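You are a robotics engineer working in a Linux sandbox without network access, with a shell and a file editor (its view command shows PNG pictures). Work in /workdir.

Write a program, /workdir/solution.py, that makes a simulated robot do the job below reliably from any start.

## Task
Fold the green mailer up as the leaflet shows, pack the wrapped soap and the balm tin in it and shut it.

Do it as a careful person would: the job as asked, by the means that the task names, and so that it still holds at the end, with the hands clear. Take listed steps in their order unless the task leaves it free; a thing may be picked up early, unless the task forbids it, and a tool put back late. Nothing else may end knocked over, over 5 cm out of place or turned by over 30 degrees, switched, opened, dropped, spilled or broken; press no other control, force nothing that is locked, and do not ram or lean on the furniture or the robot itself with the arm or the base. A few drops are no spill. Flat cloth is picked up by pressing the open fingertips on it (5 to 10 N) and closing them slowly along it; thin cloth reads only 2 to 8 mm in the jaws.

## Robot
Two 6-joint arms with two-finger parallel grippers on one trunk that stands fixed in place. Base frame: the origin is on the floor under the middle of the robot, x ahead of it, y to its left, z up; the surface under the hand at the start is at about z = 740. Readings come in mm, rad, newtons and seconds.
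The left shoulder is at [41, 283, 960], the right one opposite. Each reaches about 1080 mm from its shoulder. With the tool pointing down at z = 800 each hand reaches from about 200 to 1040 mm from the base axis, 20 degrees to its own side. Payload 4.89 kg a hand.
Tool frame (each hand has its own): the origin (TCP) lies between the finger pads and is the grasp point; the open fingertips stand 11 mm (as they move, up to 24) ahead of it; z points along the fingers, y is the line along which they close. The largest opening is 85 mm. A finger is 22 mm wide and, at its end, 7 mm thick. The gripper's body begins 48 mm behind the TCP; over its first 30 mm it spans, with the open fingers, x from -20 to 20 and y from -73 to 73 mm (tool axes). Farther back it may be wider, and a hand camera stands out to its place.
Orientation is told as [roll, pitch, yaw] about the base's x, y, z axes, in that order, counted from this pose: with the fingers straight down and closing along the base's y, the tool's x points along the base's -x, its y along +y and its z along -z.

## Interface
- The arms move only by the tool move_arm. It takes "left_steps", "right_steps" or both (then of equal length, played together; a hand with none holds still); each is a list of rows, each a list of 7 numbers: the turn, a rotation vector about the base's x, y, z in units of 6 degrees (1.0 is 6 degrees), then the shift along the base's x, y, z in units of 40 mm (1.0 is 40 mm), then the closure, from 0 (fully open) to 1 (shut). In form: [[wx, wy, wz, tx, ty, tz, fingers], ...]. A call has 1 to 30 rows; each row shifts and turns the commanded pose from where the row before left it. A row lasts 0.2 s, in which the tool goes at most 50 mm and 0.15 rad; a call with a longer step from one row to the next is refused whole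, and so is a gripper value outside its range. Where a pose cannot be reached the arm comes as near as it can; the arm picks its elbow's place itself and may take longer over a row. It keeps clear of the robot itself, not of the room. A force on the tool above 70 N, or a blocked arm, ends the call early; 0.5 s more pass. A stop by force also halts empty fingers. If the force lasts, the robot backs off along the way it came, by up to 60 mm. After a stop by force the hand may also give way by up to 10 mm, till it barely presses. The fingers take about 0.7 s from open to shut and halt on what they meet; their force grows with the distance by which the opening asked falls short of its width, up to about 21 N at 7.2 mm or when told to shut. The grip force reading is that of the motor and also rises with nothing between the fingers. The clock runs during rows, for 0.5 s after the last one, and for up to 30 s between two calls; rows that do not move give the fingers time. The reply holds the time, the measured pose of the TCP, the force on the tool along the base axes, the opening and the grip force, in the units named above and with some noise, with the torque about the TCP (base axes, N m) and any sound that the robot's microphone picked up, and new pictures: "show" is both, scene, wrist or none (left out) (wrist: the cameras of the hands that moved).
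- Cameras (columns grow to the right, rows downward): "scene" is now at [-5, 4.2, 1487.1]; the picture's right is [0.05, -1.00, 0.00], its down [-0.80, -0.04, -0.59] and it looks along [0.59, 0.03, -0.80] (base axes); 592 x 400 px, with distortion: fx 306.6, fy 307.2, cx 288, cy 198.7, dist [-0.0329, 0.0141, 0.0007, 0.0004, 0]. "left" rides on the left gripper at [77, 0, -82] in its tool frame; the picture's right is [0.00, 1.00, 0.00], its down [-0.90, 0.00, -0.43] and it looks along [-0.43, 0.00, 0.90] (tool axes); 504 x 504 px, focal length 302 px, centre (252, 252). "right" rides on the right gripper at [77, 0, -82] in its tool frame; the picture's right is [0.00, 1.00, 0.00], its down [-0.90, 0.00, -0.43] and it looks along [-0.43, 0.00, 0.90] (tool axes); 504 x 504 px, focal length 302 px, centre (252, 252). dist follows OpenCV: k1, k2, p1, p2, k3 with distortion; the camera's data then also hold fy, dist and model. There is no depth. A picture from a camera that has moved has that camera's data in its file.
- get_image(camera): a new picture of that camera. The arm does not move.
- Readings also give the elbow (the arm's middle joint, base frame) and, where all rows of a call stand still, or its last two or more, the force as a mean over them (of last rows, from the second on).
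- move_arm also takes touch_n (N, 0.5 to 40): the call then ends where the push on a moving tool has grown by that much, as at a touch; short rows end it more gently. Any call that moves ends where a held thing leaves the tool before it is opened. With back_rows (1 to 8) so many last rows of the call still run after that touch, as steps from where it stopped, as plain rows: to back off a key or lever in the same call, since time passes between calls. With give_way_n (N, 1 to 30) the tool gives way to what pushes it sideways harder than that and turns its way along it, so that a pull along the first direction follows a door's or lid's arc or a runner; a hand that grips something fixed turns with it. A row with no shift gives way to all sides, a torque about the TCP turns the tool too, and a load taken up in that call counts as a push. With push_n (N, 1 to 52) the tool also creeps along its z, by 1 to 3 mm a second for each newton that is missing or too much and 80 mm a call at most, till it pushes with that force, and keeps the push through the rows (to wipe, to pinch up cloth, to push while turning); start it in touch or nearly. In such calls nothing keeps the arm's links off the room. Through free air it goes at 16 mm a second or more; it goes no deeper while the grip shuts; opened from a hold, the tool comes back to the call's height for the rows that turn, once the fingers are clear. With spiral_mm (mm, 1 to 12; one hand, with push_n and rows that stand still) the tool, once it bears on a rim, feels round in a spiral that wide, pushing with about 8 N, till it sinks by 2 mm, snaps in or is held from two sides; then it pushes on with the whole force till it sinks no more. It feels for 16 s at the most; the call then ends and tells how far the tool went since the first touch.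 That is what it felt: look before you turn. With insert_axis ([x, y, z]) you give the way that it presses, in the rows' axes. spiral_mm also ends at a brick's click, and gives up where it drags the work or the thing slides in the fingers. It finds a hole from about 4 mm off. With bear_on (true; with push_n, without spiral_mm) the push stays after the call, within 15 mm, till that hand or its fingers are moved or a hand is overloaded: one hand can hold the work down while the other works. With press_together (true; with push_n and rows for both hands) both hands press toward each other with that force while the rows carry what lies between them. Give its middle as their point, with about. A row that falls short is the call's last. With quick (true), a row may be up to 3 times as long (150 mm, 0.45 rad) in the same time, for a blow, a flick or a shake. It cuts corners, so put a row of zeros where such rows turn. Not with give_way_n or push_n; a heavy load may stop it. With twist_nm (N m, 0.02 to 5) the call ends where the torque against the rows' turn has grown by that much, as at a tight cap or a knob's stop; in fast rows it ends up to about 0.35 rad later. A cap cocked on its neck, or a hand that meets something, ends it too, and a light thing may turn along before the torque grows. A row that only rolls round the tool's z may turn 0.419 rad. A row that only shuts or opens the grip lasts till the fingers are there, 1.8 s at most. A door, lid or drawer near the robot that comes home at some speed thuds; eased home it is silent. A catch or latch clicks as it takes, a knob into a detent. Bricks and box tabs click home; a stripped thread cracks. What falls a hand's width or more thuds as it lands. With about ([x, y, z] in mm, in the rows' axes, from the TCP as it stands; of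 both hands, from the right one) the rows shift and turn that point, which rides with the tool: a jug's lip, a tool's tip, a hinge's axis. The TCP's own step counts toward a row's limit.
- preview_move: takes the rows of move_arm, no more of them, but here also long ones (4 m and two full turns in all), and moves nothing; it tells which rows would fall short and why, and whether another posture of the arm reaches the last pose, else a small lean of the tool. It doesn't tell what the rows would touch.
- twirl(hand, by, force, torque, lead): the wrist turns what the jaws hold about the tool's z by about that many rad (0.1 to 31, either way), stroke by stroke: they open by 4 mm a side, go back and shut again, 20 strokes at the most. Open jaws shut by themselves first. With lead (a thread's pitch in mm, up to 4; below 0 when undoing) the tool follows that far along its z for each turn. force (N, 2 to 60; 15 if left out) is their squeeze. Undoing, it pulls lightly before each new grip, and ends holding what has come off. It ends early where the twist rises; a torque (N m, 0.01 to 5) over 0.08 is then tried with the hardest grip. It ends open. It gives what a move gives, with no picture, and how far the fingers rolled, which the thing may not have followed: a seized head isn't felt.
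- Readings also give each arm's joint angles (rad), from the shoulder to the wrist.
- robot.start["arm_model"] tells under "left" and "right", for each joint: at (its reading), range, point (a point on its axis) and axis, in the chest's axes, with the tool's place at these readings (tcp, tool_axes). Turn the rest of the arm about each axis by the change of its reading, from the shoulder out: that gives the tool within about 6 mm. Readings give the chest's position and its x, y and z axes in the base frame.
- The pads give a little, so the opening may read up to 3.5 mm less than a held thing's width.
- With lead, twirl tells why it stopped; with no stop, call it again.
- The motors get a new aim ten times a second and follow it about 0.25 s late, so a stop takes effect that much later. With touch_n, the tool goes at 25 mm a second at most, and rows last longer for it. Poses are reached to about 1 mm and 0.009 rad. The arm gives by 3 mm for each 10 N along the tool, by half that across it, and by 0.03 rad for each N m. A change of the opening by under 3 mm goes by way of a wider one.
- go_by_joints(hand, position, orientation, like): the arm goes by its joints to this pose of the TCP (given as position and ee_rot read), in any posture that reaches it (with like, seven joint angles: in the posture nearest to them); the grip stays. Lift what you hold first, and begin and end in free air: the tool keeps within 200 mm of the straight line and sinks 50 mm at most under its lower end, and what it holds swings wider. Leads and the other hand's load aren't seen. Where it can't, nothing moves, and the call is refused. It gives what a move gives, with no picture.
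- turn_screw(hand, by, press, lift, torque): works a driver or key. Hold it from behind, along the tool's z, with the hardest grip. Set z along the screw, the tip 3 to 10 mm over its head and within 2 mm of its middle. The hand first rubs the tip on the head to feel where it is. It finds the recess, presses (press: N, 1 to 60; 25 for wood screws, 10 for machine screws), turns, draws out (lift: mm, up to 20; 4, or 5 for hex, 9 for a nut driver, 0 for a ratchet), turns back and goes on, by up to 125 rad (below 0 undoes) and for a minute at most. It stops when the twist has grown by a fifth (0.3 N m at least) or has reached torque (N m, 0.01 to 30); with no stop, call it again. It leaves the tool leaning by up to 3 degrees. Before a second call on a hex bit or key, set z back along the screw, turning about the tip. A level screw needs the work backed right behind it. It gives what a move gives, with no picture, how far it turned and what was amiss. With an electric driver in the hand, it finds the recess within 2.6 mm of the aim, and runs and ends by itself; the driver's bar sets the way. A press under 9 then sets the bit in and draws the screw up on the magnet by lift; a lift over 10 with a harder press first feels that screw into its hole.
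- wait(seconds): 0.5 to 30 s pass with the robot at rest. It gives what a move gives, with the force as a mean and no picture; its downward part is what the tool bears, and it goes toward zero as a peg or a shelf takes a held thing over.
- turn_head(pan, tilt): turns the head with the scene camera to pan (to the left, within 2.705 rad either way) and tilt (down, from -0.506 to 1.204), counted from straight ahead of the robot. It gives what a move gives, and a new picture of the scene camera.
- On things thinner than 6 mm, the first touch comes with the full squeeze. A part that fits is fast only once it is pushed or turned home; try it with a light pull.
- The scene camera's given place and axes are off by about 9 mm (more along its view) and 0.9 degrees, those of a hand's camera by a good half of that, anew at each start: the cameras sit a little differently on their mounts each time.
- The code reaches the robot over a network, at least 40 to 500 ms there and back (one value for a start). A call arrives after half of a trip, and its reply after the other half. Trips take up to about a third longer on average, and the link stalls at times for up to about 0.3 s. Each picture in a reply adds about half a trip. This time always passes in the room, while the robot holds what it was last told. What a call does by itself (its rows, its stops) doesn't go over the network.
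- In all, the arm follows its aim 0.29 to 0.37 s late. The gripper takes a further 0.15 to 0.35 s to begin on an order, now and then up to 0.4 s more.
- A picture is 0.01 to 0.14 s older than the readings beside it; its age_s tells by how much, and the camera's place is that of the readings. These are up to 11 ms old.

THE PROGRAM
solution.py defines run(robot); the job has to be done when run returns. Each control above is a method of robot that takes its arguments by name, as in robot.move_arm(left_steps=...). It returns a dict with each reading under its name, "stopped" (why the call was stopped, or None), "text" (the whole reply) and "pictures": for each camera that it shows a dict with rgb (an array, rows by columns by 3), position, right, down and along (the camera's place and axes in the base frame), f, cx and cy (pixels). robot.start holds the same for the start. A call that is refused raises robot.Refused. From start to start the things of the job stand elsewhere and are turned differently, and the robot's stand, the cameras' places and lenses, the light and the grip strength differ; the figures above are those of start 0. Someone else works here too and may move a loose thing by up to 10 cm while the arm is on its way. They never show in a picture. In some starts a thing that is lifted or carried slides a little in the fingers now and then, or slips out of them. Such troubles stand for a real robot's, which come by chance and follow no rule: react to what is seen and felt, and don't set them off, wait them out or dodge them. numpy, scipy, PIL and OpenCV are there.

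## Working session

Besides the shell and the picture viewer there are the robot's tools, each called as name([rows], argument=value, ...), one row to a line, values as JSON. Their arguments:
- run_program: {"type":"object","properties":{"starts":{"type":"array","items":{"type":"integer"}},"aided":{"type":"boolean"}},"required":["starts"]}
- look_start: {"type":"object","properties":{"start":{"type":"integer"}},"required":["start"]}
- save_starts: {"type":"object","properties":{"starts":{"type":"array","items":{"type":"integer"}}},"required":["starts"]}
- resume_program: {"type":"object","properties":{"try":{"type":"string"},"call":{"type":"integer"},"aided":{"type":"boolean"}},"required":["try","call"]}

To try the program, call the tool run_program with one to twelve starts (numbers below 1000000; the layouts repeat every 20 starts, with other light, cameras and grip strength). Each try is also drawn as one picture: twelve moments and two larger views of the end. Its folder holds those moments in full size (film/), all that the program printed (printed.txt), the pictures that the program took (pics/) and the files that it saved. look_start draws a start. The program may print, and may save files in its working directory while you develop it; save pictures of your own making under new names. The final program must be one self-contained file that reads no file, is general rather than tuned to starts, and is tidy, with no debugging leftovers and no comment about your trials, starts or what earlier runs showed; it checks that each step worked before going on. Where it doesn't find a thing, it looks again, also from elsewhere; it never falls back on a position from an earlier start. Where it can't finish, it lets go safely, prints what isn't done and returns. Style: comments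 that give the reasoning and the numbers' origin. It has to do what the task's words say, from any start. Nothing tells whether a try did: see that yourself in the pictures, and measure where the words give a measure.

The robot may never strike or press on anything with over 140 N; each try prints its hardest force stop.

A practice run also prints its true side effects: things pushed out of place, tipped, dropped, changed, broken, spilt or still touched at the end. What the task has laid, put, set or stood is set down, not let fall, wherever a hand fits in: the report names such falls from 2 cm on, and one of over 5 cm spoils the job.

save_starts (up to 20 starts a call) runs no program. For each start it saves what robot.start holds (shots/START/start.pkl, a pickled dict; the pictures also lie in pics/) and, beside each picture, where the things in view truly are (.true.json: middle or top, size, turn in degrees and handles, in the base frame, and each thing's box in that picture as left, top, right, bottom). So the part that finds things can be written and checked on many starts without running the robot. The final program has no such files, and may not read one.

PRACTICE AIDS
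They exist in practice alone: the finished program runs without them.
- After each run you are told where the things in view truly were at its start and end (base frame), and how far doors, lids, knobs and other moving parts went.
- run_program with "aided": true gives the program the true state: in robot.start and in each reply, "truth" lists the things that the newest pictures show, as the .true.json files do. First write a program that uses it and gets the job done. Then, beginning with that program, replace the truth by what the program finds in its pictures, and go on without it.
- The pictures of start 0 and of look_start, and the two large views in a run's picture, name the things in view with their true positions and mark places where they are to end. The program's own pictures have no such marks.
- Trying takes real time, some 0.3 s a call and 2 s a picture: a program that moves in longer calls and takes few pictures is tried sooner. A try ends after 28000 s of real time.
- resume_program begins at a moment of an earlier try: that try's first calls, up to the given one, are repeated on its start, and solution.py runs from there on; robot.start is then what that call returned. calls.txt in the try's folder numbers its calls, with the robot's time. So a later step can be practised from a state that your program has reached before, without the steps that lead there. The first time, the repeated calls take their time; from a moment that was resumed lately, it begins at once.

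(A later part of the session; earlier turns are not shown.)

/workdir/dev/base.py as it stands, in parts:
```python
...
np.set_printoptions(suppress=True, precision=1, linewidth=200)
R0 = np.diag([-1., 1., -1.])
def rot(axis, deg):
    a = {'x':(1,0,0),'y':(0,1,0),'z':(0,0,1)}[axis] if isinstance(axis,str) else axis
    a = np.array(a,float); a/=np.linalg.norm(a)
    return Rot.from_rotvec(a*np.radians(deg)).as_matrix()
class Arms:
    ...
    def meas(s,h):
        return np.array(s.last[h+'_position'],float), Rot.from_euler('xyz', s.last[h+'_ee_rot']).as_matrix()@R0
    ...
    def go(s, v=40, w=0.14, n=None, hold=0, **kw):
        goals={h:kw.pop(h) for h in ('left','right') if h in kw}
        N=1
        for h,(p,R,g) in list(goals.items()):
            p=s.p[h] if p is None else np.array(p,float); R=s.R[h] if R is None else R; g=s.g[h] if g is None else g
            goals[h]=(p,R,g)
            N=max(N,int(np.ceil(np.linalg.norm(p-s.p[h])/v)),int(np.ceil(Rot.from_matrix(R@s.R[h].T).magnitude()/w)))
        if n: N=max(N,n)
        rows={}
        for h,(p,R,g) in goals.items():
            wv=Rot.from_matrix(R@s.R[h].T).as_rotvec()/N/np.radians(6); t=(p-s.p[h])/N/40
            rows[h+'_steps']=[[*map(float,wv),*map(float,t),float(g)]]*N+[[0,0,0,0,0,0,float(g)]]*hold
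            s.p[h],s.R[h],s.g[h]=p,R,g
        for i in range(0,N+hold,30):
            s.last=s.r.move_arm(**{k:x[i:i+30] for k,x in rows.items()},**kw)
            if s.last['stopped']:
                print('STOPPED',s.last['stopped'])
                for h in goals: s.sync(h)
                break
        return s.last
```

View /workdir/runs/002_start0/film.png

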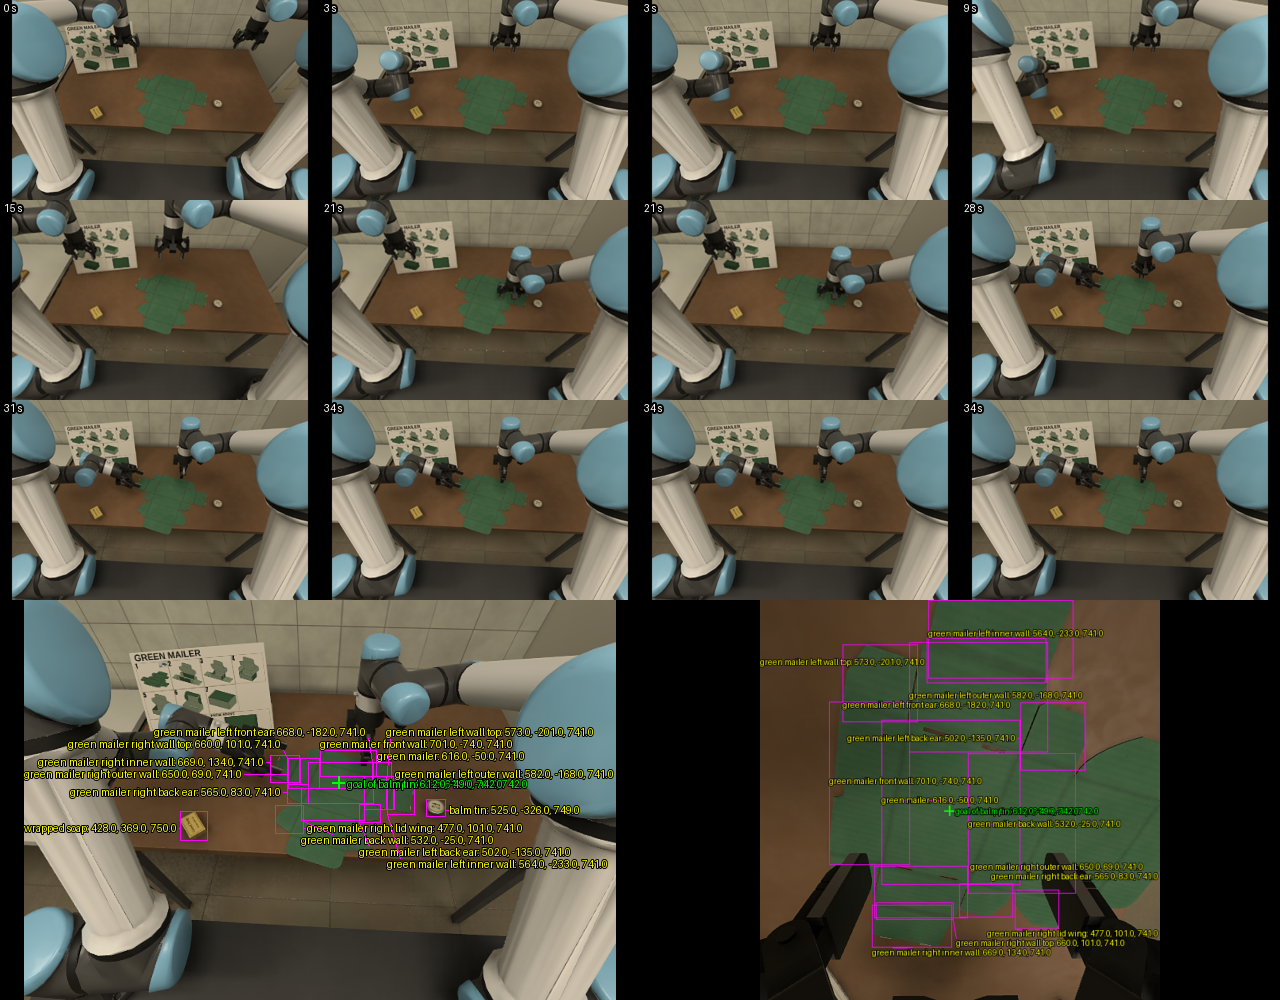

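```bash
cd /workdir; cat > dev/mont.py <<'EOF'
import sys, cv2, numpy as np
# usage: mont.py out cols scale flip files...
out,cols,scale,flip=sys.argv[1],int(sys.argv[2]),float(sys.argv[3]),int(sys.argv[4])
ims=[]
for f in sys.argv[5:]:
    a=cv2.imread(f)
    if flip and 'scene' not in f and 'film' not in f: a=a[::-1,::-1]
    a=cv2.resize(a,None,fx=scale,fy=scale,interpolation=cv2.INTER_CUBIC if scale>1 else cv2.INTER_AREA)
    a=np.clip(255*(a/255.)**0.75,0,255).astype(np.uint8)
    cv2.putText(a,f.split('/')[-1][:-4],(4,14),0,0.5,(0,255,255),1)
    ims.append(a)
H=max(a.shape[0] for a in ims);W=max(a.shape[1] for a in ims)
rows=(len(ims)+cols-1)//cols
M=np.zeros((H*rows,W*cols,3),np.uint8)
for i,a in enumerate(ims): M[i//cols*H:i//cols*H+a.shape[0],i%cols*W:i%cols*W+a.shape[1]]=a
cv2.imwrite(out,M)
EOF
P=runs/002_start0/pics; python3 dev/mont.py /tmp/a.png 2 1.6 1 $P/001_left.png $P/002_left.png $P/003_left.png $P/004_left.png
```

```text
(no output)
```

View /tmp/a.png

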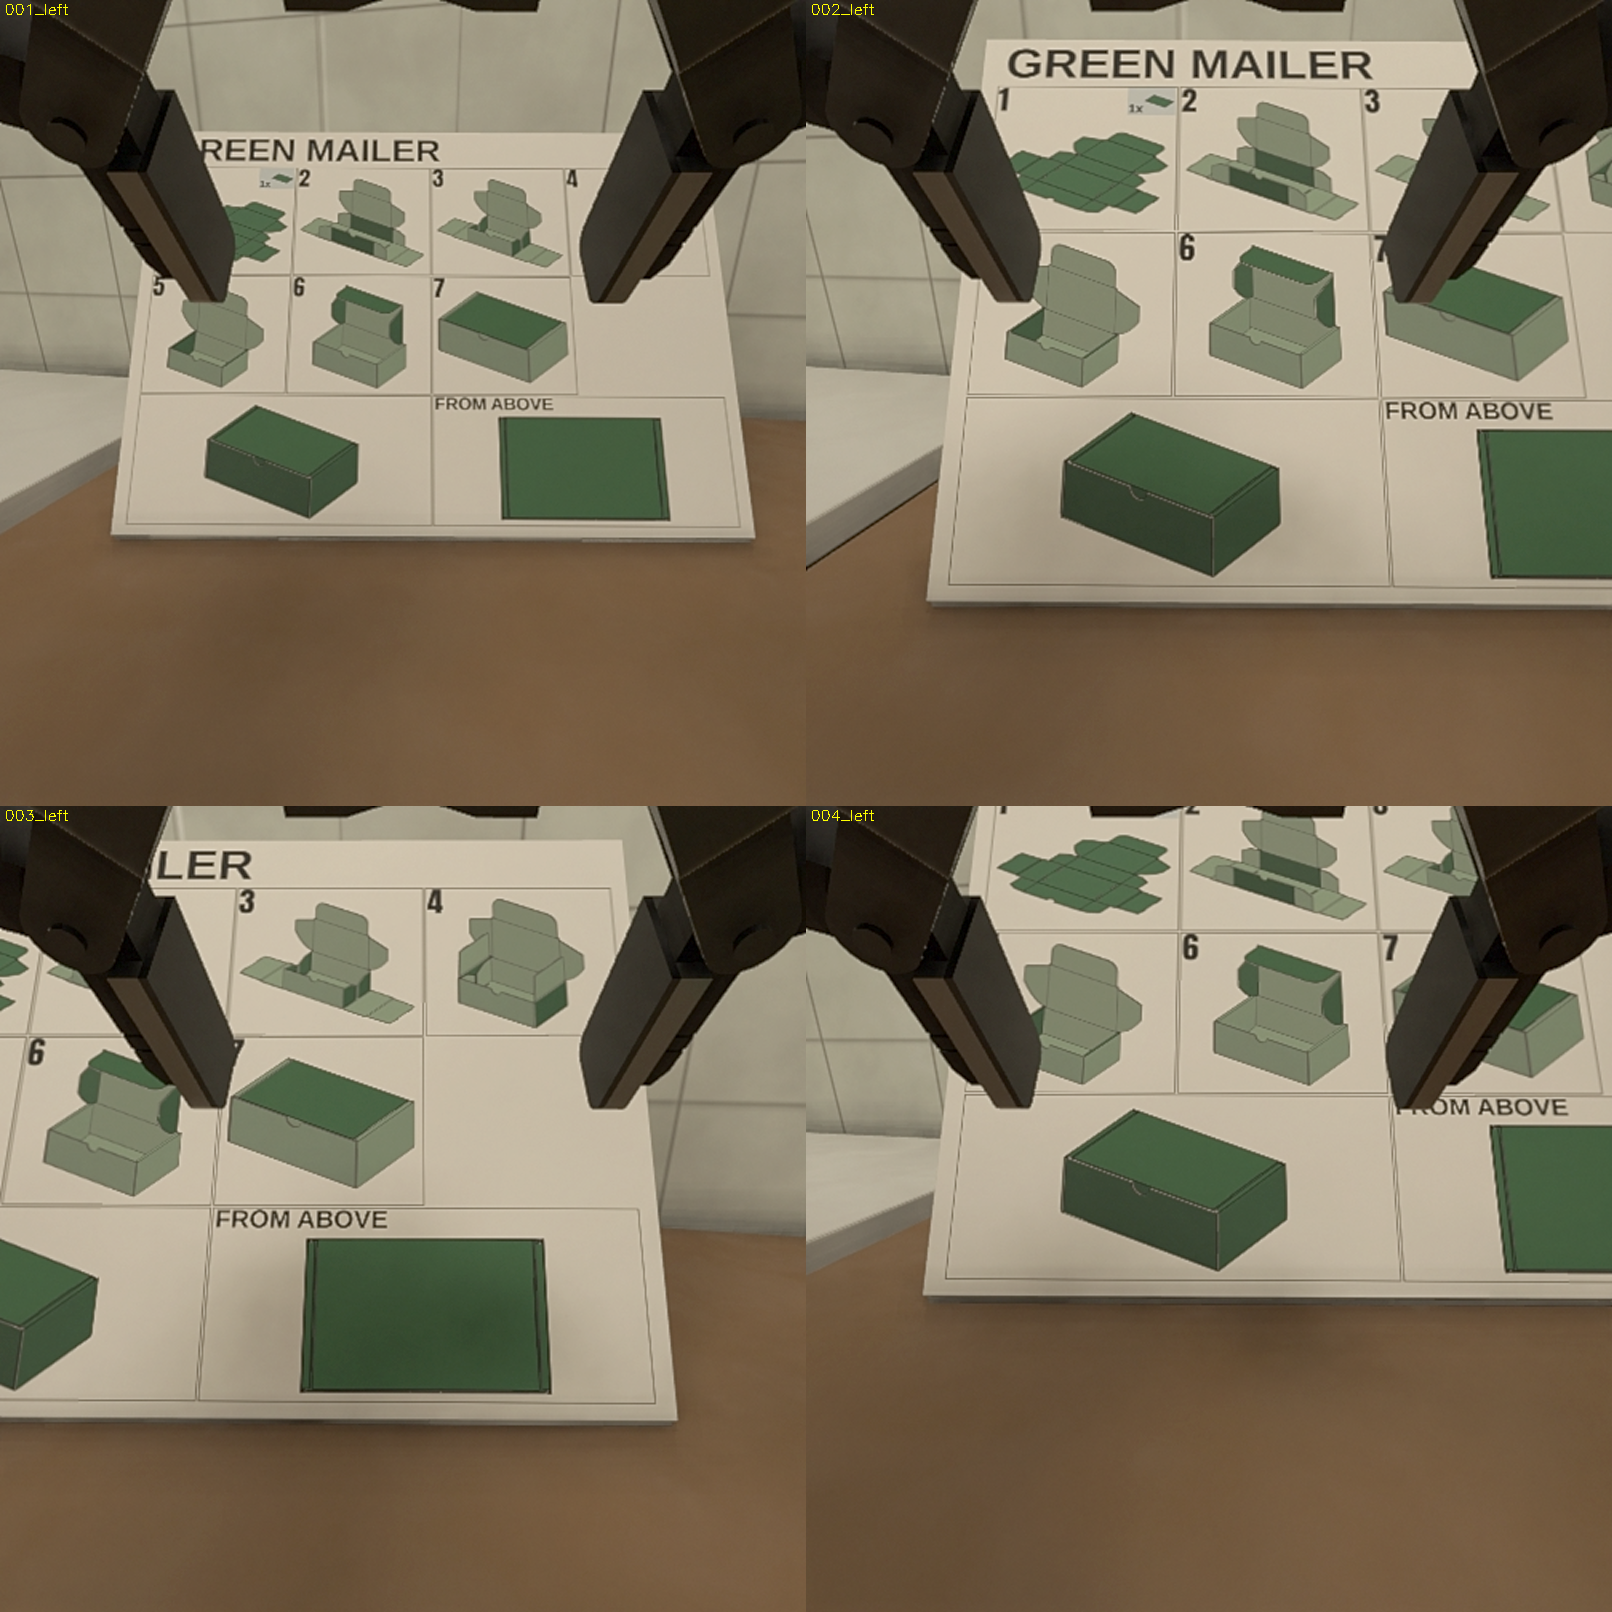

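```bash
cd /workdir; P=runs/002_start0/pics; python3 dev/mont.py /tmp/a.png 3 1 1 $P/008_right.png $P/010_right.png $P/011_right.png $P/012_right.png $P/014_right.png $P/015_right.png;  python3 - <<'EOF'
import cv2,numpy as np
P='/workdir/runs/002_start0/pics/'
ims=[cv2.imread(P+f'0{i}_left.png')[::-1,::-1][0:260,120:400] for i in (16,17,18)]
a=np.hstack(ims); a=cv2.resize(a,None,fx=2.2,fy=2.2,interpolation=cv2.INTER_CUBIC)
cv2.imwrite('/tmp/b.png',np.clip(255*(a/255.)**0.5,0,255).astype(np.uint8))
EOF
```

```text
(no output)
```

View /tmp/a.png

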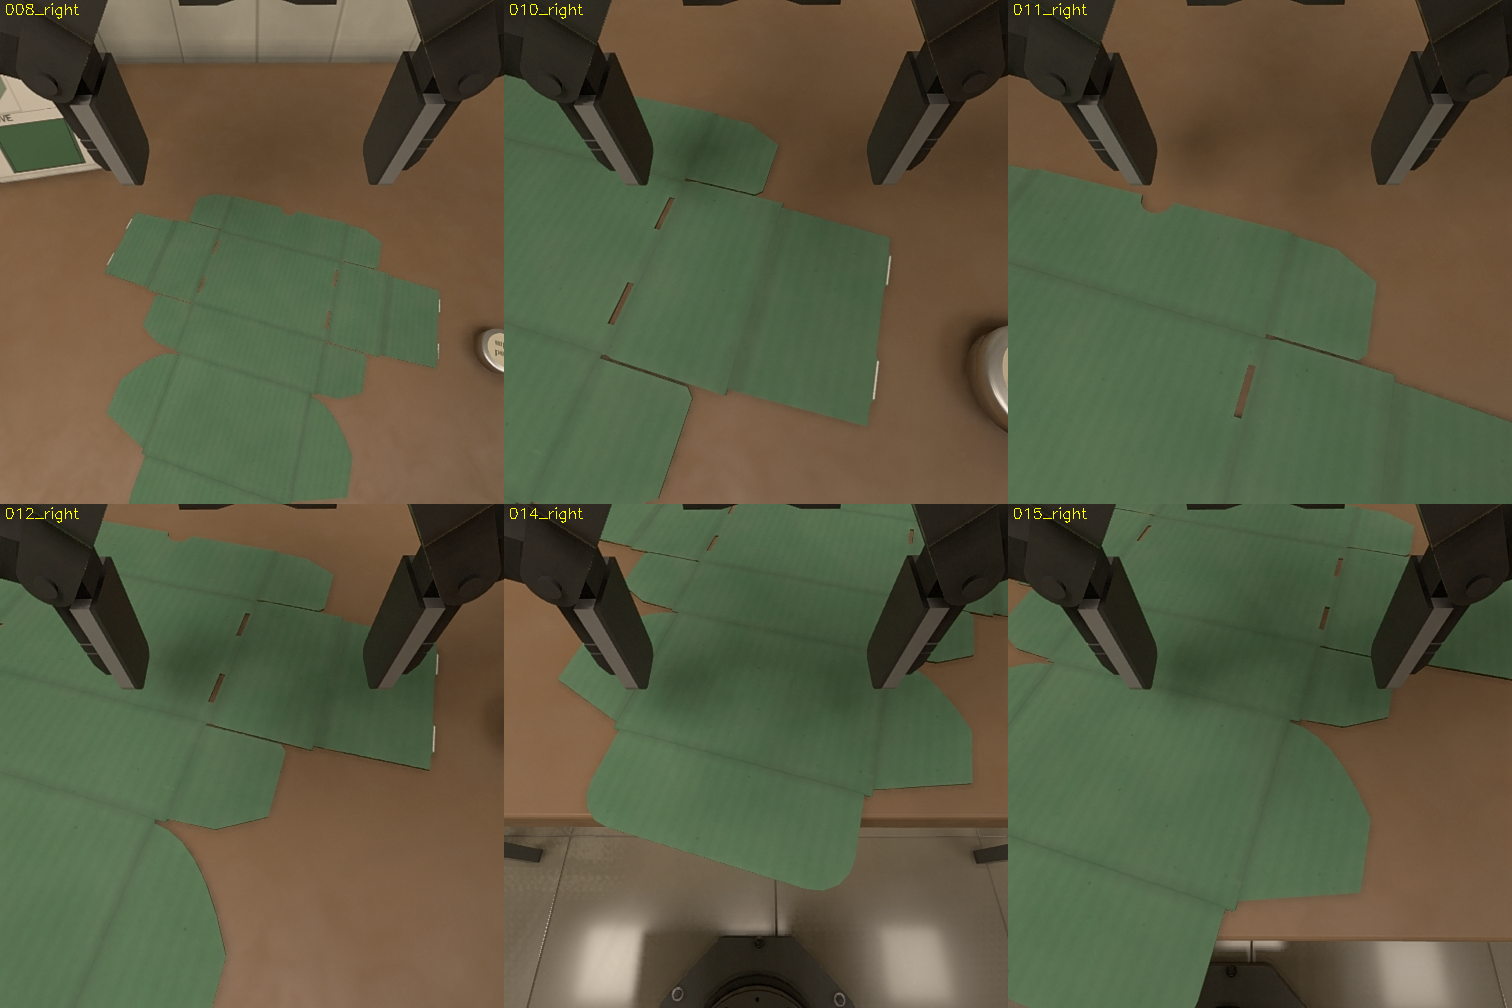

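View /tmp/b.png

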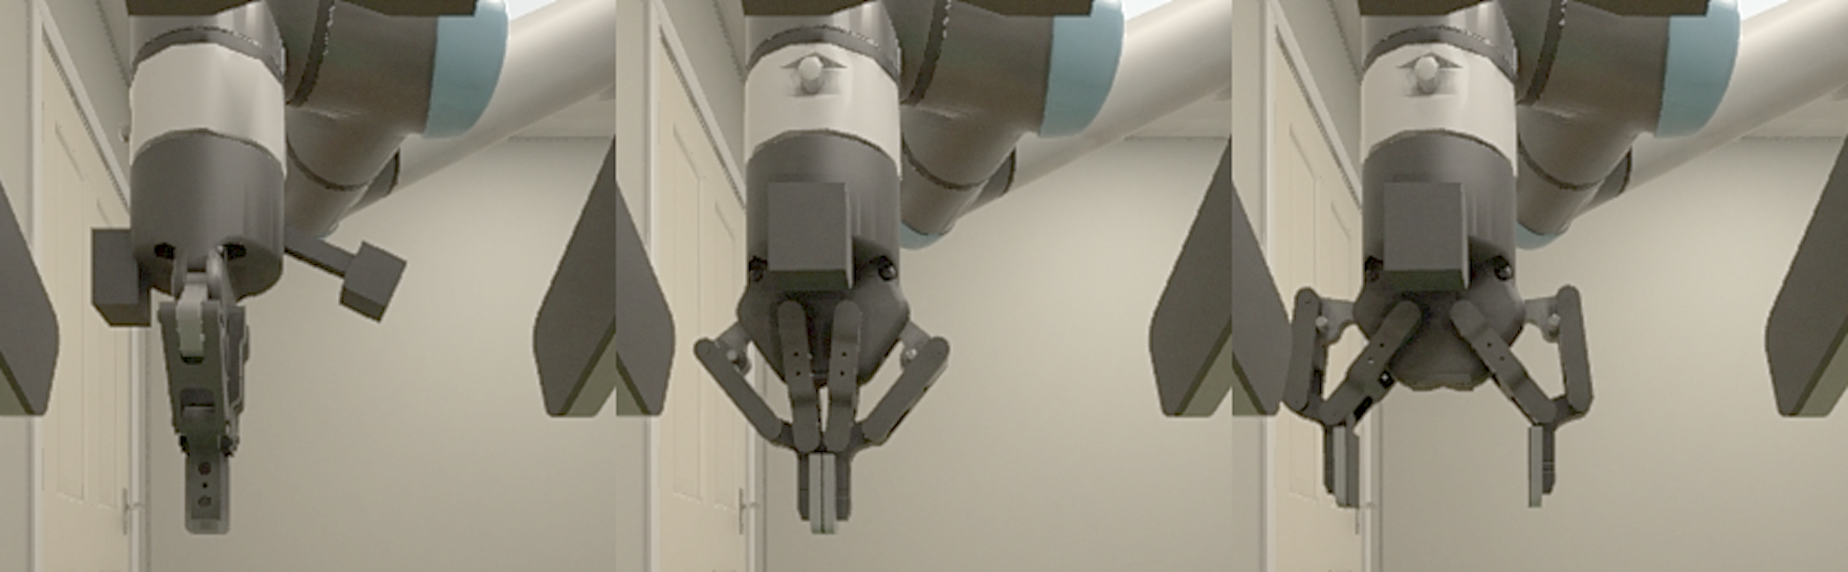

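```bash
cd /workdir; cat > dev/rect.py <<'EOF'
import cv2,json,numpy as np
def load(p):
    c=json.load(open(p+'.json')); c['rgb']=cv2.imread(p+'.png')[:,:,::-1].copy()
    for k in ('position','right','down','along'): c[k]=np.array(c[k])
    return c
def project(c,P):
    d=np.asarray(P,float)-c['position']; z=d@c['along']; x=d@c['right']/z; y=d@c['down']/z
    if 'dist' in c:
        k1,k2,p1,p2,k3=c['dist']; r2=x*x+y*y; f=1+k1*r2+k2*r2**2+k3*r2**3
        x,y=x*f+2*p1*x*y+p2*(r2+2*x*x), y*f+p1*(r2+2*y*y)+2*p2*x*y
    return np.stack([c['cx']+c['f']*x,c['cy']+c.get('fy',c['f'])*y],-1)
def rectify(c,ctr,yaw,xr,yr,s,z=741.6):
    X,Y=np.meshgrid(np.arange(xr[0],xr[1],1/s),np.arange(yr[1],yr[0],-1/s)); a=np.radians(yaw)
    P=np.stack([ctr[0]+X*np.cos(a)-Y*np.sin(a),ctr[1]+X*np.sin(a)+Y*np.cos(a),np.full_like(X,z)],-1)
    uv=project(c,P).astype(np.float32)-0.5
    im=cv2.remap(c['rgb'],uv[...,0],uv[...,1],cv2.INTER_CUBIC)
    im=np.clip(255*(im/255.)**0.7,0,255).astype(np.uint8)[:,:,::-1].copy()
    for x in range(int(np.ceil(xr[0]/10))*10,xr[1],10):
        for y in range(int(np.ceil(yr[0]/10))*10,yr[1],10):
            cv2.circle(im,(int((x-xr[0])*s),int((yr[1]-y)*s)),2 if x%50==0 and y%50==0 else 0,(255,255,255),-1)
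            if x%50==0 and y%50==0: cv2.putText(im,f'{x},{y}',(int((x-xr[0])*s)+3,int((yr[1]-y)*s)-3),0,0.35,(0,255,255),1)
    return im
EOF
cd dev; python3 -c "
from rect import *
P='../runs/002_start0/pics/'
a=rectify(load(P+'010_right'),(616,-50),74,(-235,15),(-130,130),3.6)
b=rectify(load(P+'014_right'),(616,-50),74,(-150,50),(40,300),3.6)
cv2.imwrite('/tmp/a.png',np.hstack([a,b]))
"
```

```text
(no output)
```

View /tmp/a.png

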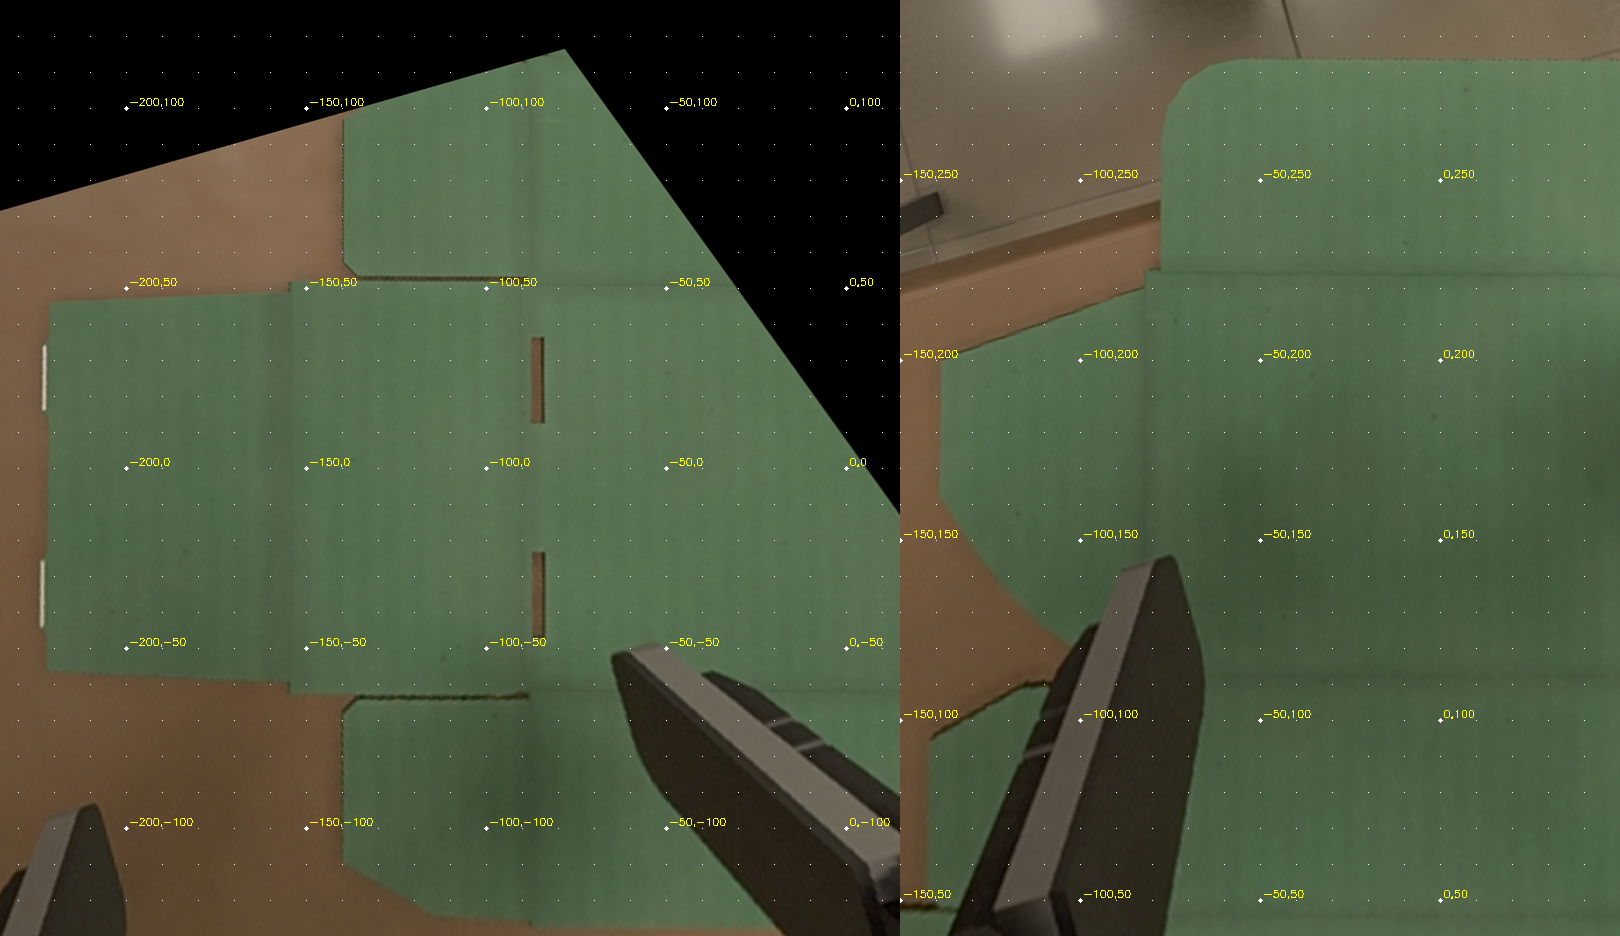

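```bash
cd /workdir; cat >> dev/base.py <<'EOF'
SHORT={'front wall':'F','back wall':'B','lid':'L','tuck flap':'T','left front ear':'lfe','right front ear':'rfe','left back ear':'lbe','right back ear':'rbe',
 'left outer wall':'lo','right outer wall':'ro','left wall top':'lt','right wall top':'rt','left inner wall':'li','right inner wall':'ri','left lid wing':'lw','right lid wing':'rw'}
class Exp(Arms):
    def __init__(s,robot):
        super().__init__(robot); s.T={}; s.upd(); s.frame()
    def upd(s):
        for t in s.last.get('truth') or []:
            s.T[SHORT.get(t['name'][13:],t['name'])]=t
    def frame(s):
        m=s.T['green mailer']; s.M=rot('z',m['yaw']); s.c=np.array([*m['centre'][:2],740.])
    def pose(s,tip,R,g=1,off=(0,0,24)):
        R=s.M@R
        return (s.c+s.M@np.array(tip,float)-R@np.array(off,float),R,g)
    def tip(s,h,off=(0,0,24)):
        p,R=s.meas(h); return s.M.T@(p+R@np.array(off,float)-s.c)
    def rep(s,tag=''):
        s.upd(); cur={SHORT.get(t['name'][13:],t['name']):t for t in s.last.get('truth') or []}
        m=cur.get('green mailer',{})
        print(tag,'t%.0f'%s.last['clock'],*[f"{h[0]}{s.tip(h)} F{s.M.T@np.array(s.last.get(h+'_mean force',s.last[h+'_ft_force']))}" for h in ('left','right')],
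          m.get('centre'),m.get('yaw'),m.get('tilt'),' '.join(f"{k}={cur[k]['now']:.0f}" for k in SHORT.values() if k in cur and abs(cur[k]['now'])>0.5), s.last.get('sound',''))
def H(yaw,lean_dir=0,lean=0):
    "yaw: direction of the tool's x (camera side); the body leans toward lean_dir"
    a=np.radians(lean_dir)
    return rot((-np.sin(a),np.cos(a),0),lean)@rot('z',yaw+180)@R0
EOF
cat dev/base.py > solution.py; cat >> solution.py <<'EOF'
def run(robot):
    E=Exp(robot)
    HL=H(-90,150,30); HR=H(-90,90,4)
    E.go(left=E.pose((-60,30,80),HL),right=E.pose((40,-140,80),HR),show='scene'); E.rep()
    E.go(left=E.pose((-60,30,10),HL),right=E.pose((40,-140,10),HR)); E.rep()
    r=E.go(left=E.pose((-60,30,-6),HL),v=1,touch_n=3); E.rep(); print(r['text'])
    r=E.go(right=E.pose((40,-140,-6),HR),v=1,touch_n=3); E.rep()
    E.go(left=(E.p['left']-[0,0,4],None,None),hold=2); E.rep()
    E.go(right=(None,None,None),hold=2); E.rep()
    z=E.tip('right')[2]
    for y in (-135,-133,-132,-131,-130,-129,-128):
        r=E.go(right=E.pose((40,y,z),HR),hold=2); E.rep(y)
        if (E.M.T@r['right_mean force'])[1]<-5: break
    for a in (3,6,10,15,20,30,40,50,60):
        t=np.radians(a)
        E.go(right=E.pose((40,y+64*(1-np.cos(t)),z+64*np.sin(t)),HR),v=3,hold=2); E.rep(a)
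    E.go(right=E.pose((40,-150,50),HR),show='both'); E.rep()
    E.last=robot.wait(seconds=10); E.rep()
EOF
```

```text
(no output)
```

run_program(starts=[6], aided=true)

```text
start 6: the program ran to its end; ended at 50 s after 24 calls; force stops 0; side effects: gift box is still touched; picture: runs/003_start6/film.png
truly, at the start (base frame, mm): green mailer middle [522.0, -26.0, 741.0], turned -82.0 degrees; wrapped soap middle [431.0, 236.0, 750.0], turned -143.0 degrees; green mailer inside top [526.0, -26.0, 742.0], turned -82.0 degrees; balm tin middle [432.0, -361.0, 749.0], turned -90.0 degrees; green mailer left back ear middle [591.0, 98.0, 741.0], turned to 0.0 degrees (shut 90.0, open 0.0); green mailer left wall top middle [500.0, 130.0, 741.0], turned to 0.0 degrees (shut 90.0, open 0.0); green mailer left outer wall middle [505.0, 96.0, 741.0], turned to -0.0 degrees (shut 90.0, open 0.0); green mailer left inner wall middle [495.0, 163.0, 741.0], turned to 0.0 degrees (shut 90.0, open 0.0); green mailer left lid wing middle [681.0, 104.0, 741.0], turned to 0.0 degrees (shut 90.0, open 0.0); green mailer back wall middle [609.0, -14.0, 741.0], turned to -0.0 degrees (shut 90.0, open 0.0); green mailer left front ear middle [420.0, 74.0, 741.0], turned to -0.0 degrees (shut 90.0, open 0.0); green mailer lid middle [695.0, -2.0, 741.0], turned to -0.0 degrees (shut 90.0, open 0.0); green mailer right inner wall middle [548.0, -215.0, 741.0], turned to 0.0 degrees (shut 90.0, open 0.0); green mailer right wall top middle [544.0, -182.0, 741.0], turned to 0.0 degrees (shut 90.0, open 0.0); green mailer tuck flap middle [778.0, 10.0, 741.0], turned to -0.0 degrees (shut 90.0, open 0.0); green mailer front wall middle [435.0, -38.0,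 741.0], turned to 0.0 degrees (shut 90.0, open 0.0)
truly, at the end (base frame, mm): green mailer middle [524.0, -26.0, 741.0], turned -81.0 degrees; wrapped soap middle [431.0, 236.0, 750.0], turned -143.0 degrees; green mailer inside top [528.0, -26.0, 742.0], turned -81.0 degrees; balm tin middle [432.0, -361.0, 749.0], turned -90.0 degrees; green mailer left outer wall middle [505.0, 95.0, 741.0], turned to 0.0 degrees (shut 90.0, open 0.0); green mailer left back ear middle [592.0, 99.0, 741.0], turned to 0.0 degrees (shut 90.0, open 0.0); green mailer back wall middle [611.0, -13.0, 741.0], turned to 0.0 degrees (shut 90.0, open 0.0); green mailer left wall top middle [500.0, 129.0, 741.0], turned to -0.0 degrees (shut 90.0, open 0.0); green mailer front wall middle [438.0, -40.0, 741.0], turned to 0.5 degrees (shut 90.0, open 0.0); green mailer right front ear middle [456.0, -152.0, 741.0], turned to 0.0 degrees (shut 90.0, open 0.0); green mailer left inner wall middle [495.0, 162.0, 741.0], turned to -0.0 degrees (shut 90.0, open 0.0); green mailer left front ear middle [421.0, 72.0, 741.0], turned to 0.0 degrees (shut 90.0, open 0.0); green mailer left lid wing middle [681.0, 106.0, 741.0], turned to 0.0 degrees (shut 90.0, open 0.0); green mailer lid middle [697.0, 1.0, 741.0], turned to -0.0 degrees (shut 90.0, open 0.0); green mailer right outer wall middle [543.0, -148.0, 741.0], turned to -0.0 degrees (shut 90.0, open 0.0); green mailer right back ear middle [627.0, -125.0, 741.0], turned to 0.0 degrees (shut 90.0, open 0.0)
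truly, parts that move: green mailer left back ear turns from 90 (shut) to 0 (open) degrees: 0 at the start, 0 to 0 on the way, 0 at the end; green mailer left wall top turns from 90 (shut) to 0 (open) degrees: 0 at the start, 0 to 0 on the way, -0 at the end; green mailer left outer wall turns from 90 (shut) to 0 (open) degrees: -0 at the start, -0 to -0 on the way, 0 at the end; green mailer left inner wall turns from 90 (shut) to 0 (open) degrees: 0 at the start, 0 to 0 on the way, -0 at the end; green mailer left lid wing turns from 90 (shut) to 0 (open) degrees: 0 at the start, 0 to 0 on the way, 0 at the end; green mailer back wall turns from 90 (shut) to 0 (open) degrees: -0 at the start, -0 to -0 on the way, 0 at the end; green mailer left front ear turns from 90 (shut) to 0 (open) degrees: -0 at the start, -0 to -0 on the way, 0 at the end; green mailer lid turns from 90 (shut) to 0 (open) degrees: -0 at the start, -0 to -0 on the way, -0 at the end
.2   6.3] F[ 0.3 -0.6  1.3] r[  40.9 -139.8    0.5] F[-0.5  0.2  0.2] [522.0, -26.0, 741.0] -82.0 0  
 t11 l[-59.9  29.3   5.2] F[-0.6 -1.7  7.4] r[  40.9 -139.9    0.5] F[-0.   0.4 -0.2] [522.0, -26.0, 741.0] -82.0 0  
 t12 l[-59.9  29.4   5.2] F[-0.6 -1.7  7.7] r[  40.9 -139.9    0.5] F[-0.4 -0.   0.1] [522.0, -26.0, 741.0] -82.0 0  
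-135 t13 l[-59.9  29.4   5.1] F[-0.5 -2.1  8.1] r[  40.1 -135.5    0.8] F[ 0.1 -0.   0.2] [522.0, -26.0, 741.0] -82.0 0  
-133 t15 l[-59.9  29.4   5.1] F[-0.5 -2.1  8.2] r[  39.9 -133.4    0.9] F[-0.2 -0.2  0.1] [522.0, -26.0, 741.0] -82.0 0  
-132 t16 l[-59.9  29.5   5.1] F[-0.6 -1.7  7.7] r[  40.2 -132.5    1.1] F[-0.1 -0.1  0.1] [522.0, -26.0, 741.0] -82.0 0  
-131 t18 l[-59.9  29.5   5.1] F[-0.8 -1.9  8.1] r[  40.6 -131.7    1.1] F[-0.  -0.3  0.1] [522.0, -26.0, 741.0] -82.0 0  
-130 t19 l[-59.9  29.6   5.1] F[-0.5 -1.5  7.8] r[  40.1 -131.     1.2] F[ 0.5 -1.4  0.1] [522.0, -26.0, 741.0] -82.0 0  
-129 t20 l[-59.8  30.2   5.2] F[-0.5 -0.2  7.7] r[  40.6 -129.9    0.7] F[ 0.5 -3.2  2. ] [523.0, -26.0, 741.0] -82.0 0  
-128 t22 l[-60.   30.7   5.2] F[-0.9  0.7  7.3] r[  40.6 -129.1    0.5] F[ 2.  -3.5  0.1] [523.0, -26.0, 741.0] -82.0 0  
3 t23 l[-60.1  30.7   5. ] F[-1.   1.3  7.3] r[  40.7 -128.5    3.7] F[ 0.7 -1.9 -0.4] [524.0, -26.0, 741.0] -81.0 0 F=2 
6 t25 l[-60.1  30.8   5. ] F[-0.6  1.2  7.3] r[  40.4 -127.2    7.7] F[ 0.4 -0.6 -0.2] [524.0, -26.0, 741.0] -81.0 0  
10 t27 l[-60.1  30.8   5. ] F[-0.8  1.5  7.4] r[  40.3 -127.5   12. ] F[-0.4 -0.   0.2] [524.0, -26.0, 741.0] -81.0 0  
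15 t28 l[-60.   30.8   5. ] F[-0.6  1.   7.2] r[  40.5 -126.6   17. ] F[0.1 0.1 0.1] [524.0, -26.0, 741.0] -81.0 0  
20 t30 l[-60.   30.7   5. ] F[-0.7  0.9  7.2] r[  40.3 -124.8   22.5] F[ 0.2 -0.   0.1] [524.0, -26.0, 741.0] -81.0 0  
30 t32 l[-60.   30.7   5. ] F[-0.3  1.2  7.2] r[  39.9 -119.1   32.3] F[0.3 0.1 0.1] [524.0, -26.0, 741.0] -81.0 0  
40 t34 l[-60.   30.7   5. ] F[-0.8  1.1  7.2] r[  40.6 -113.6   41.9] F[ 0.3  0.  -0. ] [524.0, -26.0, 741.0] -81.0 0  
50 t36 l[-60.   30.7   5. ] F[-0.9  0.9  7.6] r[  40.4 -104.9   49.6] F[ 0.4 -0.  -0.3] [524.0, -26.0, 741.0] -81.0 0  
60 t38 l[-60.   30.7   5. ] F[-0.2  0.9  7.4] r[ 40.1 -96.1  56.2] F[-0.2  0.   0. ] [524.0, -26.0, 741.0] -81.0 0  
 t39 l[-60.   30.7   5. ] F[-0.1  2.5  6.5] r[  40.6 -148.9   51.1] F[ 0.2  1.  -0.8] [524.0, -26.0, 741.0] -81.0 0  
 t50 l[-59.9  30.5   5. ] F[-0.7  1.2  7.3] r[  40.3 -149.3   51.2] F[-0.   0.1 -0.1] [524.0, -26.0, 741.0] -81.0 0
```

```bash
cd /workdir; python3 - <<'EOF'
s=open('dev/base.py').read()
s=s.replace("R0 = np.diag","_log=open('log.txt','w')\nimport builtins\ndef print(*a): builtins.print(*a,file=_log,flush=True)\nR0 = np.diag",1)
open('dev/base.py','w').write(s)
EOF
cat > dev/last.sh <<'EOF'
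ls -d /workdir/runs/* | tail -1
EOF
cat dev/base.py > solution.py; cat >> solution.py <<'EOF'
def run(robot):
    E=Exp(robot)
    HL=H(-180,135,30); HR=H(-90,90,2)
    E.go(left=E.pose((0,30,80),HL),right=E.pose((30,-140,80),HR),show='scene')
    E.go(left=E.pose((0,30,10),HL),right=E.pose((30,-140,6),HR))
    r=E.go(left=E.pose((0,30,-12),HL),v=2,touch_n=25); E.rep()
    r=E.go(right=E.pose((30,-140,-6),HR),v=1,touch_n=3); E.rep()
    z=E.tip('right')[2]
    for y in (-133,-131,-130,-129,-128,-127,-126):
        r=E.go(right=E.pose((30,y,z),HR),hold=2); E.rep(y)
        if (E.M.T@r['right_mean force'])[1]<-7: break
    for a in (3,6,10,15,20,30,40,50,60):
        t=np.radians(a)
        E.go(right=E.pose((30,y+64*(1-np.cos(t)),z+64*np.sin(t)),HR),v=3,hold=2); E.rep(a)
    E.go(right=E.pose((30,-150,50),HR),show='both'); E.rep()
    E.last=robot.wait(seconds=10); E.rep()
EOF
```

```text
(no output)
```

run_program(starts=[6], aided=true)

```text
start 6: the program ran to its end; ended at 47 s after 22 calls; force stops 0; side effects: gift box is still touched; picture: runs/004_start6/film.png
truly, at the start (base frame, mm): green mailer middle [522.0, -26.0, 741.0], turned -82.0 degrees; wrapped soap middle [431.0, 236.0, 750.0], turned -143.0 degrees; green mailer inside top [526.0, -26.0, 742.0], turned -82.0 degrees; balm tin middle [432.0, -361.0, 749.0], turned -90.0 degrees; green mailer left back ear middle [591.0, 98.0, 741.0], turned to 0.0 degrees (shut 90.0, open 0.0); green mailer left wall top middle [500.0, 130.0, 741.0], turned to 0.0 degrees (shut 90.0, open 0.0); green mailer left outer wall middle [505.0, 96.0, 741.0], turned to -0.0 degrees (shut 90.0, open 0.0); green mailer left inner wall middle [495.0, 163.0, 741.0], turned to 0.0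 degrees (shut 90.0, open 0.0); green mailer left lid wing middle [681.0, 104.0, 741.0], turned to 0.0 degrees (shut 90.0, open 0.0); green mailer back wall middle [609.0, -14.0, 741.0], turned to -0.0 degrees (shut 90.0, open 0.0); green mailer left front ear middle [420.0, 74.0, 741.0], turned to -0.0 degrees (shut 90.0, open 0.0); green mailer lid middle [695.0, -2.0, 741.0], turned to -0.0 degrees (shut 90.0, open 0.0); green mailer right inner wall middle [548.0, -215.0, 741.0], turned to 0.0 degrees (shut 90.0, open 0.0); green mailer right wall top middle [544.0, -182.0, 741.0], turned to 0.0 degrees (shut 90.0, open 0.0); green mailer tuck flap middle [778.0, 10.0, 741.0], turned to -0.0 degrees (shut 90.0, open 0.0); green mailer front wall middle [435.0, -38.0, 741.0], turned to 0.0 degrees (shut 90.0, open 0.0)
truly, at the end (base frame, mm): green mailer middle [526.0, -26.0, 741.0], turned -81.0 degrees; wrapped soap middle [431.0, 236.0, 750.0], turned -143.0 degrees; green mailer inside top [530.0, -25.0, 742.0], turned -81.0 degrees; balm tin middle [432.0, -361.0, 749.0], turned -90.0 degrees; green mailer back wall middle [613.0, -12.0, 741.0], turned to 0.0 degrees (shut 90.0, open 0.0); green mailer front wall middle [440.0, -39.0, 741.0], turned to 0.9 degrees (shut 90.0, open 0.0); green mailer left back ear middle [595.0, 99.0, 741.0], turned to 0.0 degrees (shut 90.0, open 0.0); green mailer left outer wall middle [508.0, 96.0, 741.0], turned to 0.0 degrees (shut 90.0, open 0.0); green mailer right front ear middle [458.0, -151.0, 741.0], turned to 0.0 degrees (shut 90.0, open 0.0); green mailer right back ear middle [629.0, -125.0, 741.0], turned to 0.0 degrees (shut 90.0, open 0.0); green mailer right outer wall middle [545.0, -147.0, 741.0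], turned to 0.0 degrees (shut 90.0, open 0.0); green mailer lid middle [699.0, 1.0, 741.0], turned to -0.0 degrees (shut 90.0, open 0.0); green mailer left wall top middle [503.0, 130.0, 741.0], turned to -0.0 degrees (shut 90.0, open 0.0); green mailer left front ear middle [424.0, 73.0, 741.0], turned to -0.0 degrees (shut 90.0, open 0.0); green mailer right wall top middle [550.0, -181.0, 741.0], turned to -0.0 degrees (shut 90.0, open 0.0); green mailer left lid wing middle [684.0, 106.0, 741.0], turned to 0.0 degrees (shut 90.0, open 0.0)
truly, parts that move: green mailer left back ear turns from 90 (shut) to 0 (open) degrees: 0 at the start, 0 to 0 on the way, 0 at the end; green mailer left wall top turns from 90 (shut) to 0 (open) degrees: 0 at the start, 0 to 0 on the way, -0 at the end; green mailer left outer wall turns from 90 (shut) to 0 (open) degrees: -0 at the start, -0 to -0 on the way, 0 at the end; green mailer left inner wall turns from 90 (shut) to 0 (open) degrees: 0 at the start, 0 to 0 on the way, 0 at the end; green mailer left lid wing turns from 90 (shut) to 0 (open) degrees: 0 at the start, 0 to 0 on the way, 0 at the end; green mailer back wall turns from 90 (shut) to 0 (open) degrees: -0 at the start, -0 to -0 on the way, 0 at the end; green mailer left front ear turns from 90 (shut) to 0 (open) degrees: -0 at the start, -0 to -0 on the way, -0 at the end; green mailer lid turns from 90 (shut) to 0 (open) degrees: -0 at the start, -0 to -0 on the way, -0 at the end
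```

```bash
cd /workdir; cat $(sh dev/last.sh)/log.txt
```

```text
STOPPED stopped in row 9 (left hand): the force on the tool changed by as much as was asked; the commanded pose now lies on the row's line, as far along as the tool got
 t7 l[ 0.3 29.6  6.5] F[-0.4 -0.7  2.5] r[  30.7 -140.     6.1] F[-0.4 -0.1  0.2] [522.0, -26.0, 741.0] -82.0 0  
STOPPED stopped in row 8 (right hand): the force on the tool changed by as much as was asked; the commanded pose now lies on the row's line, as far along as the tool got
 t9 l[ 0.3 29.7  6.9] F[-0.3  0.6  1.3] r[  30.4 -140.     0.4] F[-0.2 -0.5  0.5] [522.0, -26.0, 741.0] -82.0 0  
-133 t10 l[ 0.3 29.7  6.9] F[0.2 0.3 1.4] r[  30.1 -133.2    0.6] F[-0.1  0.2  0.1] [522.0, -26.0, 741.0] -82.0 0  
-131 t12 l[ 0.3 29.7  6.9] F[0.2 0.  1.3] r[  30.  -130.9    0.4] F[-0.1 -0.4  0. ] [522.0, -26.0, 741.0] -82.0 0  
-130 t13 l[ 0.2 29.7  6.9] F[-0.1  0.3  1.3] r[  30.3 -130.3    0.5] F[-0.  -1.   0.3] [523.0, -26.0, 741.0] -82.0 0  
-129 t15 l[ 0.2 29.8  6.9] F[-0.1  0.6  1.5] r[  30.4 -129.7    0.6] F[-0.2 -1.2  0.1] [523.0, -26.0, 741.0] -82.0 0  
-128 t16 l[ 0.1 29.8  6.9] F[-0.2  0.9  1.2] r[  29.9 -128.2    0.6] F[ 0.7 -1.4  0.1] [524.0, -26.0, 741.0] -82.0 0  
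-127 t18 l[ 0.2 29.8  6.9] F[-0.4  0.7  1.3] r[  30.3 -127.6    0.6] F[ 0.  -1.2  0.2] [525.0, -26.0, 741.0] -82.0 0  
-126 t19 l[ 0.2 29.8  6.9] F[0.1 0.8 1.3] r[  30.5 -126.9    0.8] F[ 0.3 -1.   0.3] [526.0, -26.0, 741.0] -81.0 0  
3 t21 l[ 0.2 29.7  6.9] F[-0.   0.2  1.4] r[  30.8 -126.1    3.5] F[ 0.   0.2 -0.1] [526.0, -26.0, 741.0] -81.0 0 F=1 
6 t22 l[ 0.2 29.7  6.9] F[0.1 0.2 1.4] r[  30.9 -126.3    6.5] F[-0.  -0.2  0.3] [526.0, -26.0, 741.0] -81.0 0 F=1 
10 t24 l[ 0.2 29.7  6.9] F[-0.2  0.2  1.1] r[  31.1 -125.3   10.8] F[-0.  -0.1  0.4] [526.0, -26.0, 741.0] -81.0 0 F=1 
15 t25 l[ 0.2 29.7  6.9] F[0.1 0.2 1.7] r[  30.1 -124.1   16.5] F[0.1 0.3 0.3] [526.0, -26.0, 741.0] -81.0 0 F=1 
20 t27 l[ 0.2 29.7  6.9] F[-0.1 -0.2  1.5] r[  31.  -122.2   22.5] F[-0.1  0.1  0.3] [526.0, -26.0, 741.0] -81.0 0 F=1 
30 t29 l[ 0.2 29.7  6.9] F[-0.3  0.5  1.6] r[  30.3 -117.4   32.5] F[ 0.2 -0.2  0.1] [526.0, -26.0, 741.0] -81.0 0 F=1 
40 t31 l[ 0.2 29.7  6.9] F[-0.   0.   1.6] r[  30.7 -110.8   41.7] F[ 0.2 -0.3 -0.3] [526.0, -26.0, 741.0] -81.0 0 F=1 
50 t33 l[ 0.2 29.7  6.9] F[ 0.1 -0.1  1.4] r[  30.6 -103.    49.4] F[ 0.1 -0.1  0.1] [526.0, -26.0, 741.0] -81.0 0 F=1 
60 t35 l[ 0.2 29.7  6.9] F[-0.2  0.   1.5] r[ 30.  -94.1  56.4] F[-0.1 -0.1 -0.1] [526.0, -26.0, 741.0] -81.0 0 F=1 
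 t36 l[ 0.2 29.7  6.9] F[-0.2  1.4  1.3] r[  31.3 -149.7   49.9] F[0.4 0.  0.2] [526.0, -26.0, 741.0] -81.0 0 F=1 
 t47 l[ 0.2 29.7  6.9] F[-0.3 -0.1  1.4] r[  31.4 -149.6   49.8] F[-0.  -0.1 -0. ] [526.0, -26.0, 741.0] -81.0 0 F=1 
```

```bash
cd /workdir; sed -i "s/print('STOPPED',s.last\['stopped'\])/print('STOPPED',s.last['stopped'][:90])/" dev/base.py
cat dev/base.py > solution.py; cat >> solution.py <<'EOF'
def run(robot):
    E=Exp(robot)
    HL=H(-180,135,30); HR=H(-90,90,2)
    E.go(left=E.pose((0,30,80),HL),right=E.pose((30,-140,80),HR),show='scene')
    E.go(left=E.pose((0,30,10),HL),right=E.pose((30,-140,6),HR))
    r=E.go(left=E.pose((0,30,-5),HL),v=2,hold=2); E.rep()
    r=E.go(right=E.pose((30,-140,-6),HR),v=1,touch_n=3); E.rep()
    z=E.tip('right')[2]-0.3
    for y in (-133,-131,-130,-129,-128,-127,-126):
        r=E.go(right=E.pose((30,y,z),HR),hold=2); E.rep(y)
        if (E.M.T@r['right_mean force'])[1]<-7: break
    for a in (3,6,10,15,20,30,40,50,60):
        t=np.radians(a)
        E.go(right=E.pose((30,y+64*(1-np.cos(t)),z+64*np.sin(t)),HR),v=3,hold=2); E.rep(a)
    E.go(right=E.pose((30,-150,50),HR),show='both'); E.rep()
    E.last=robot.wait(seconds=10); E.rep()
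EOF
```

```text
(no output)
```

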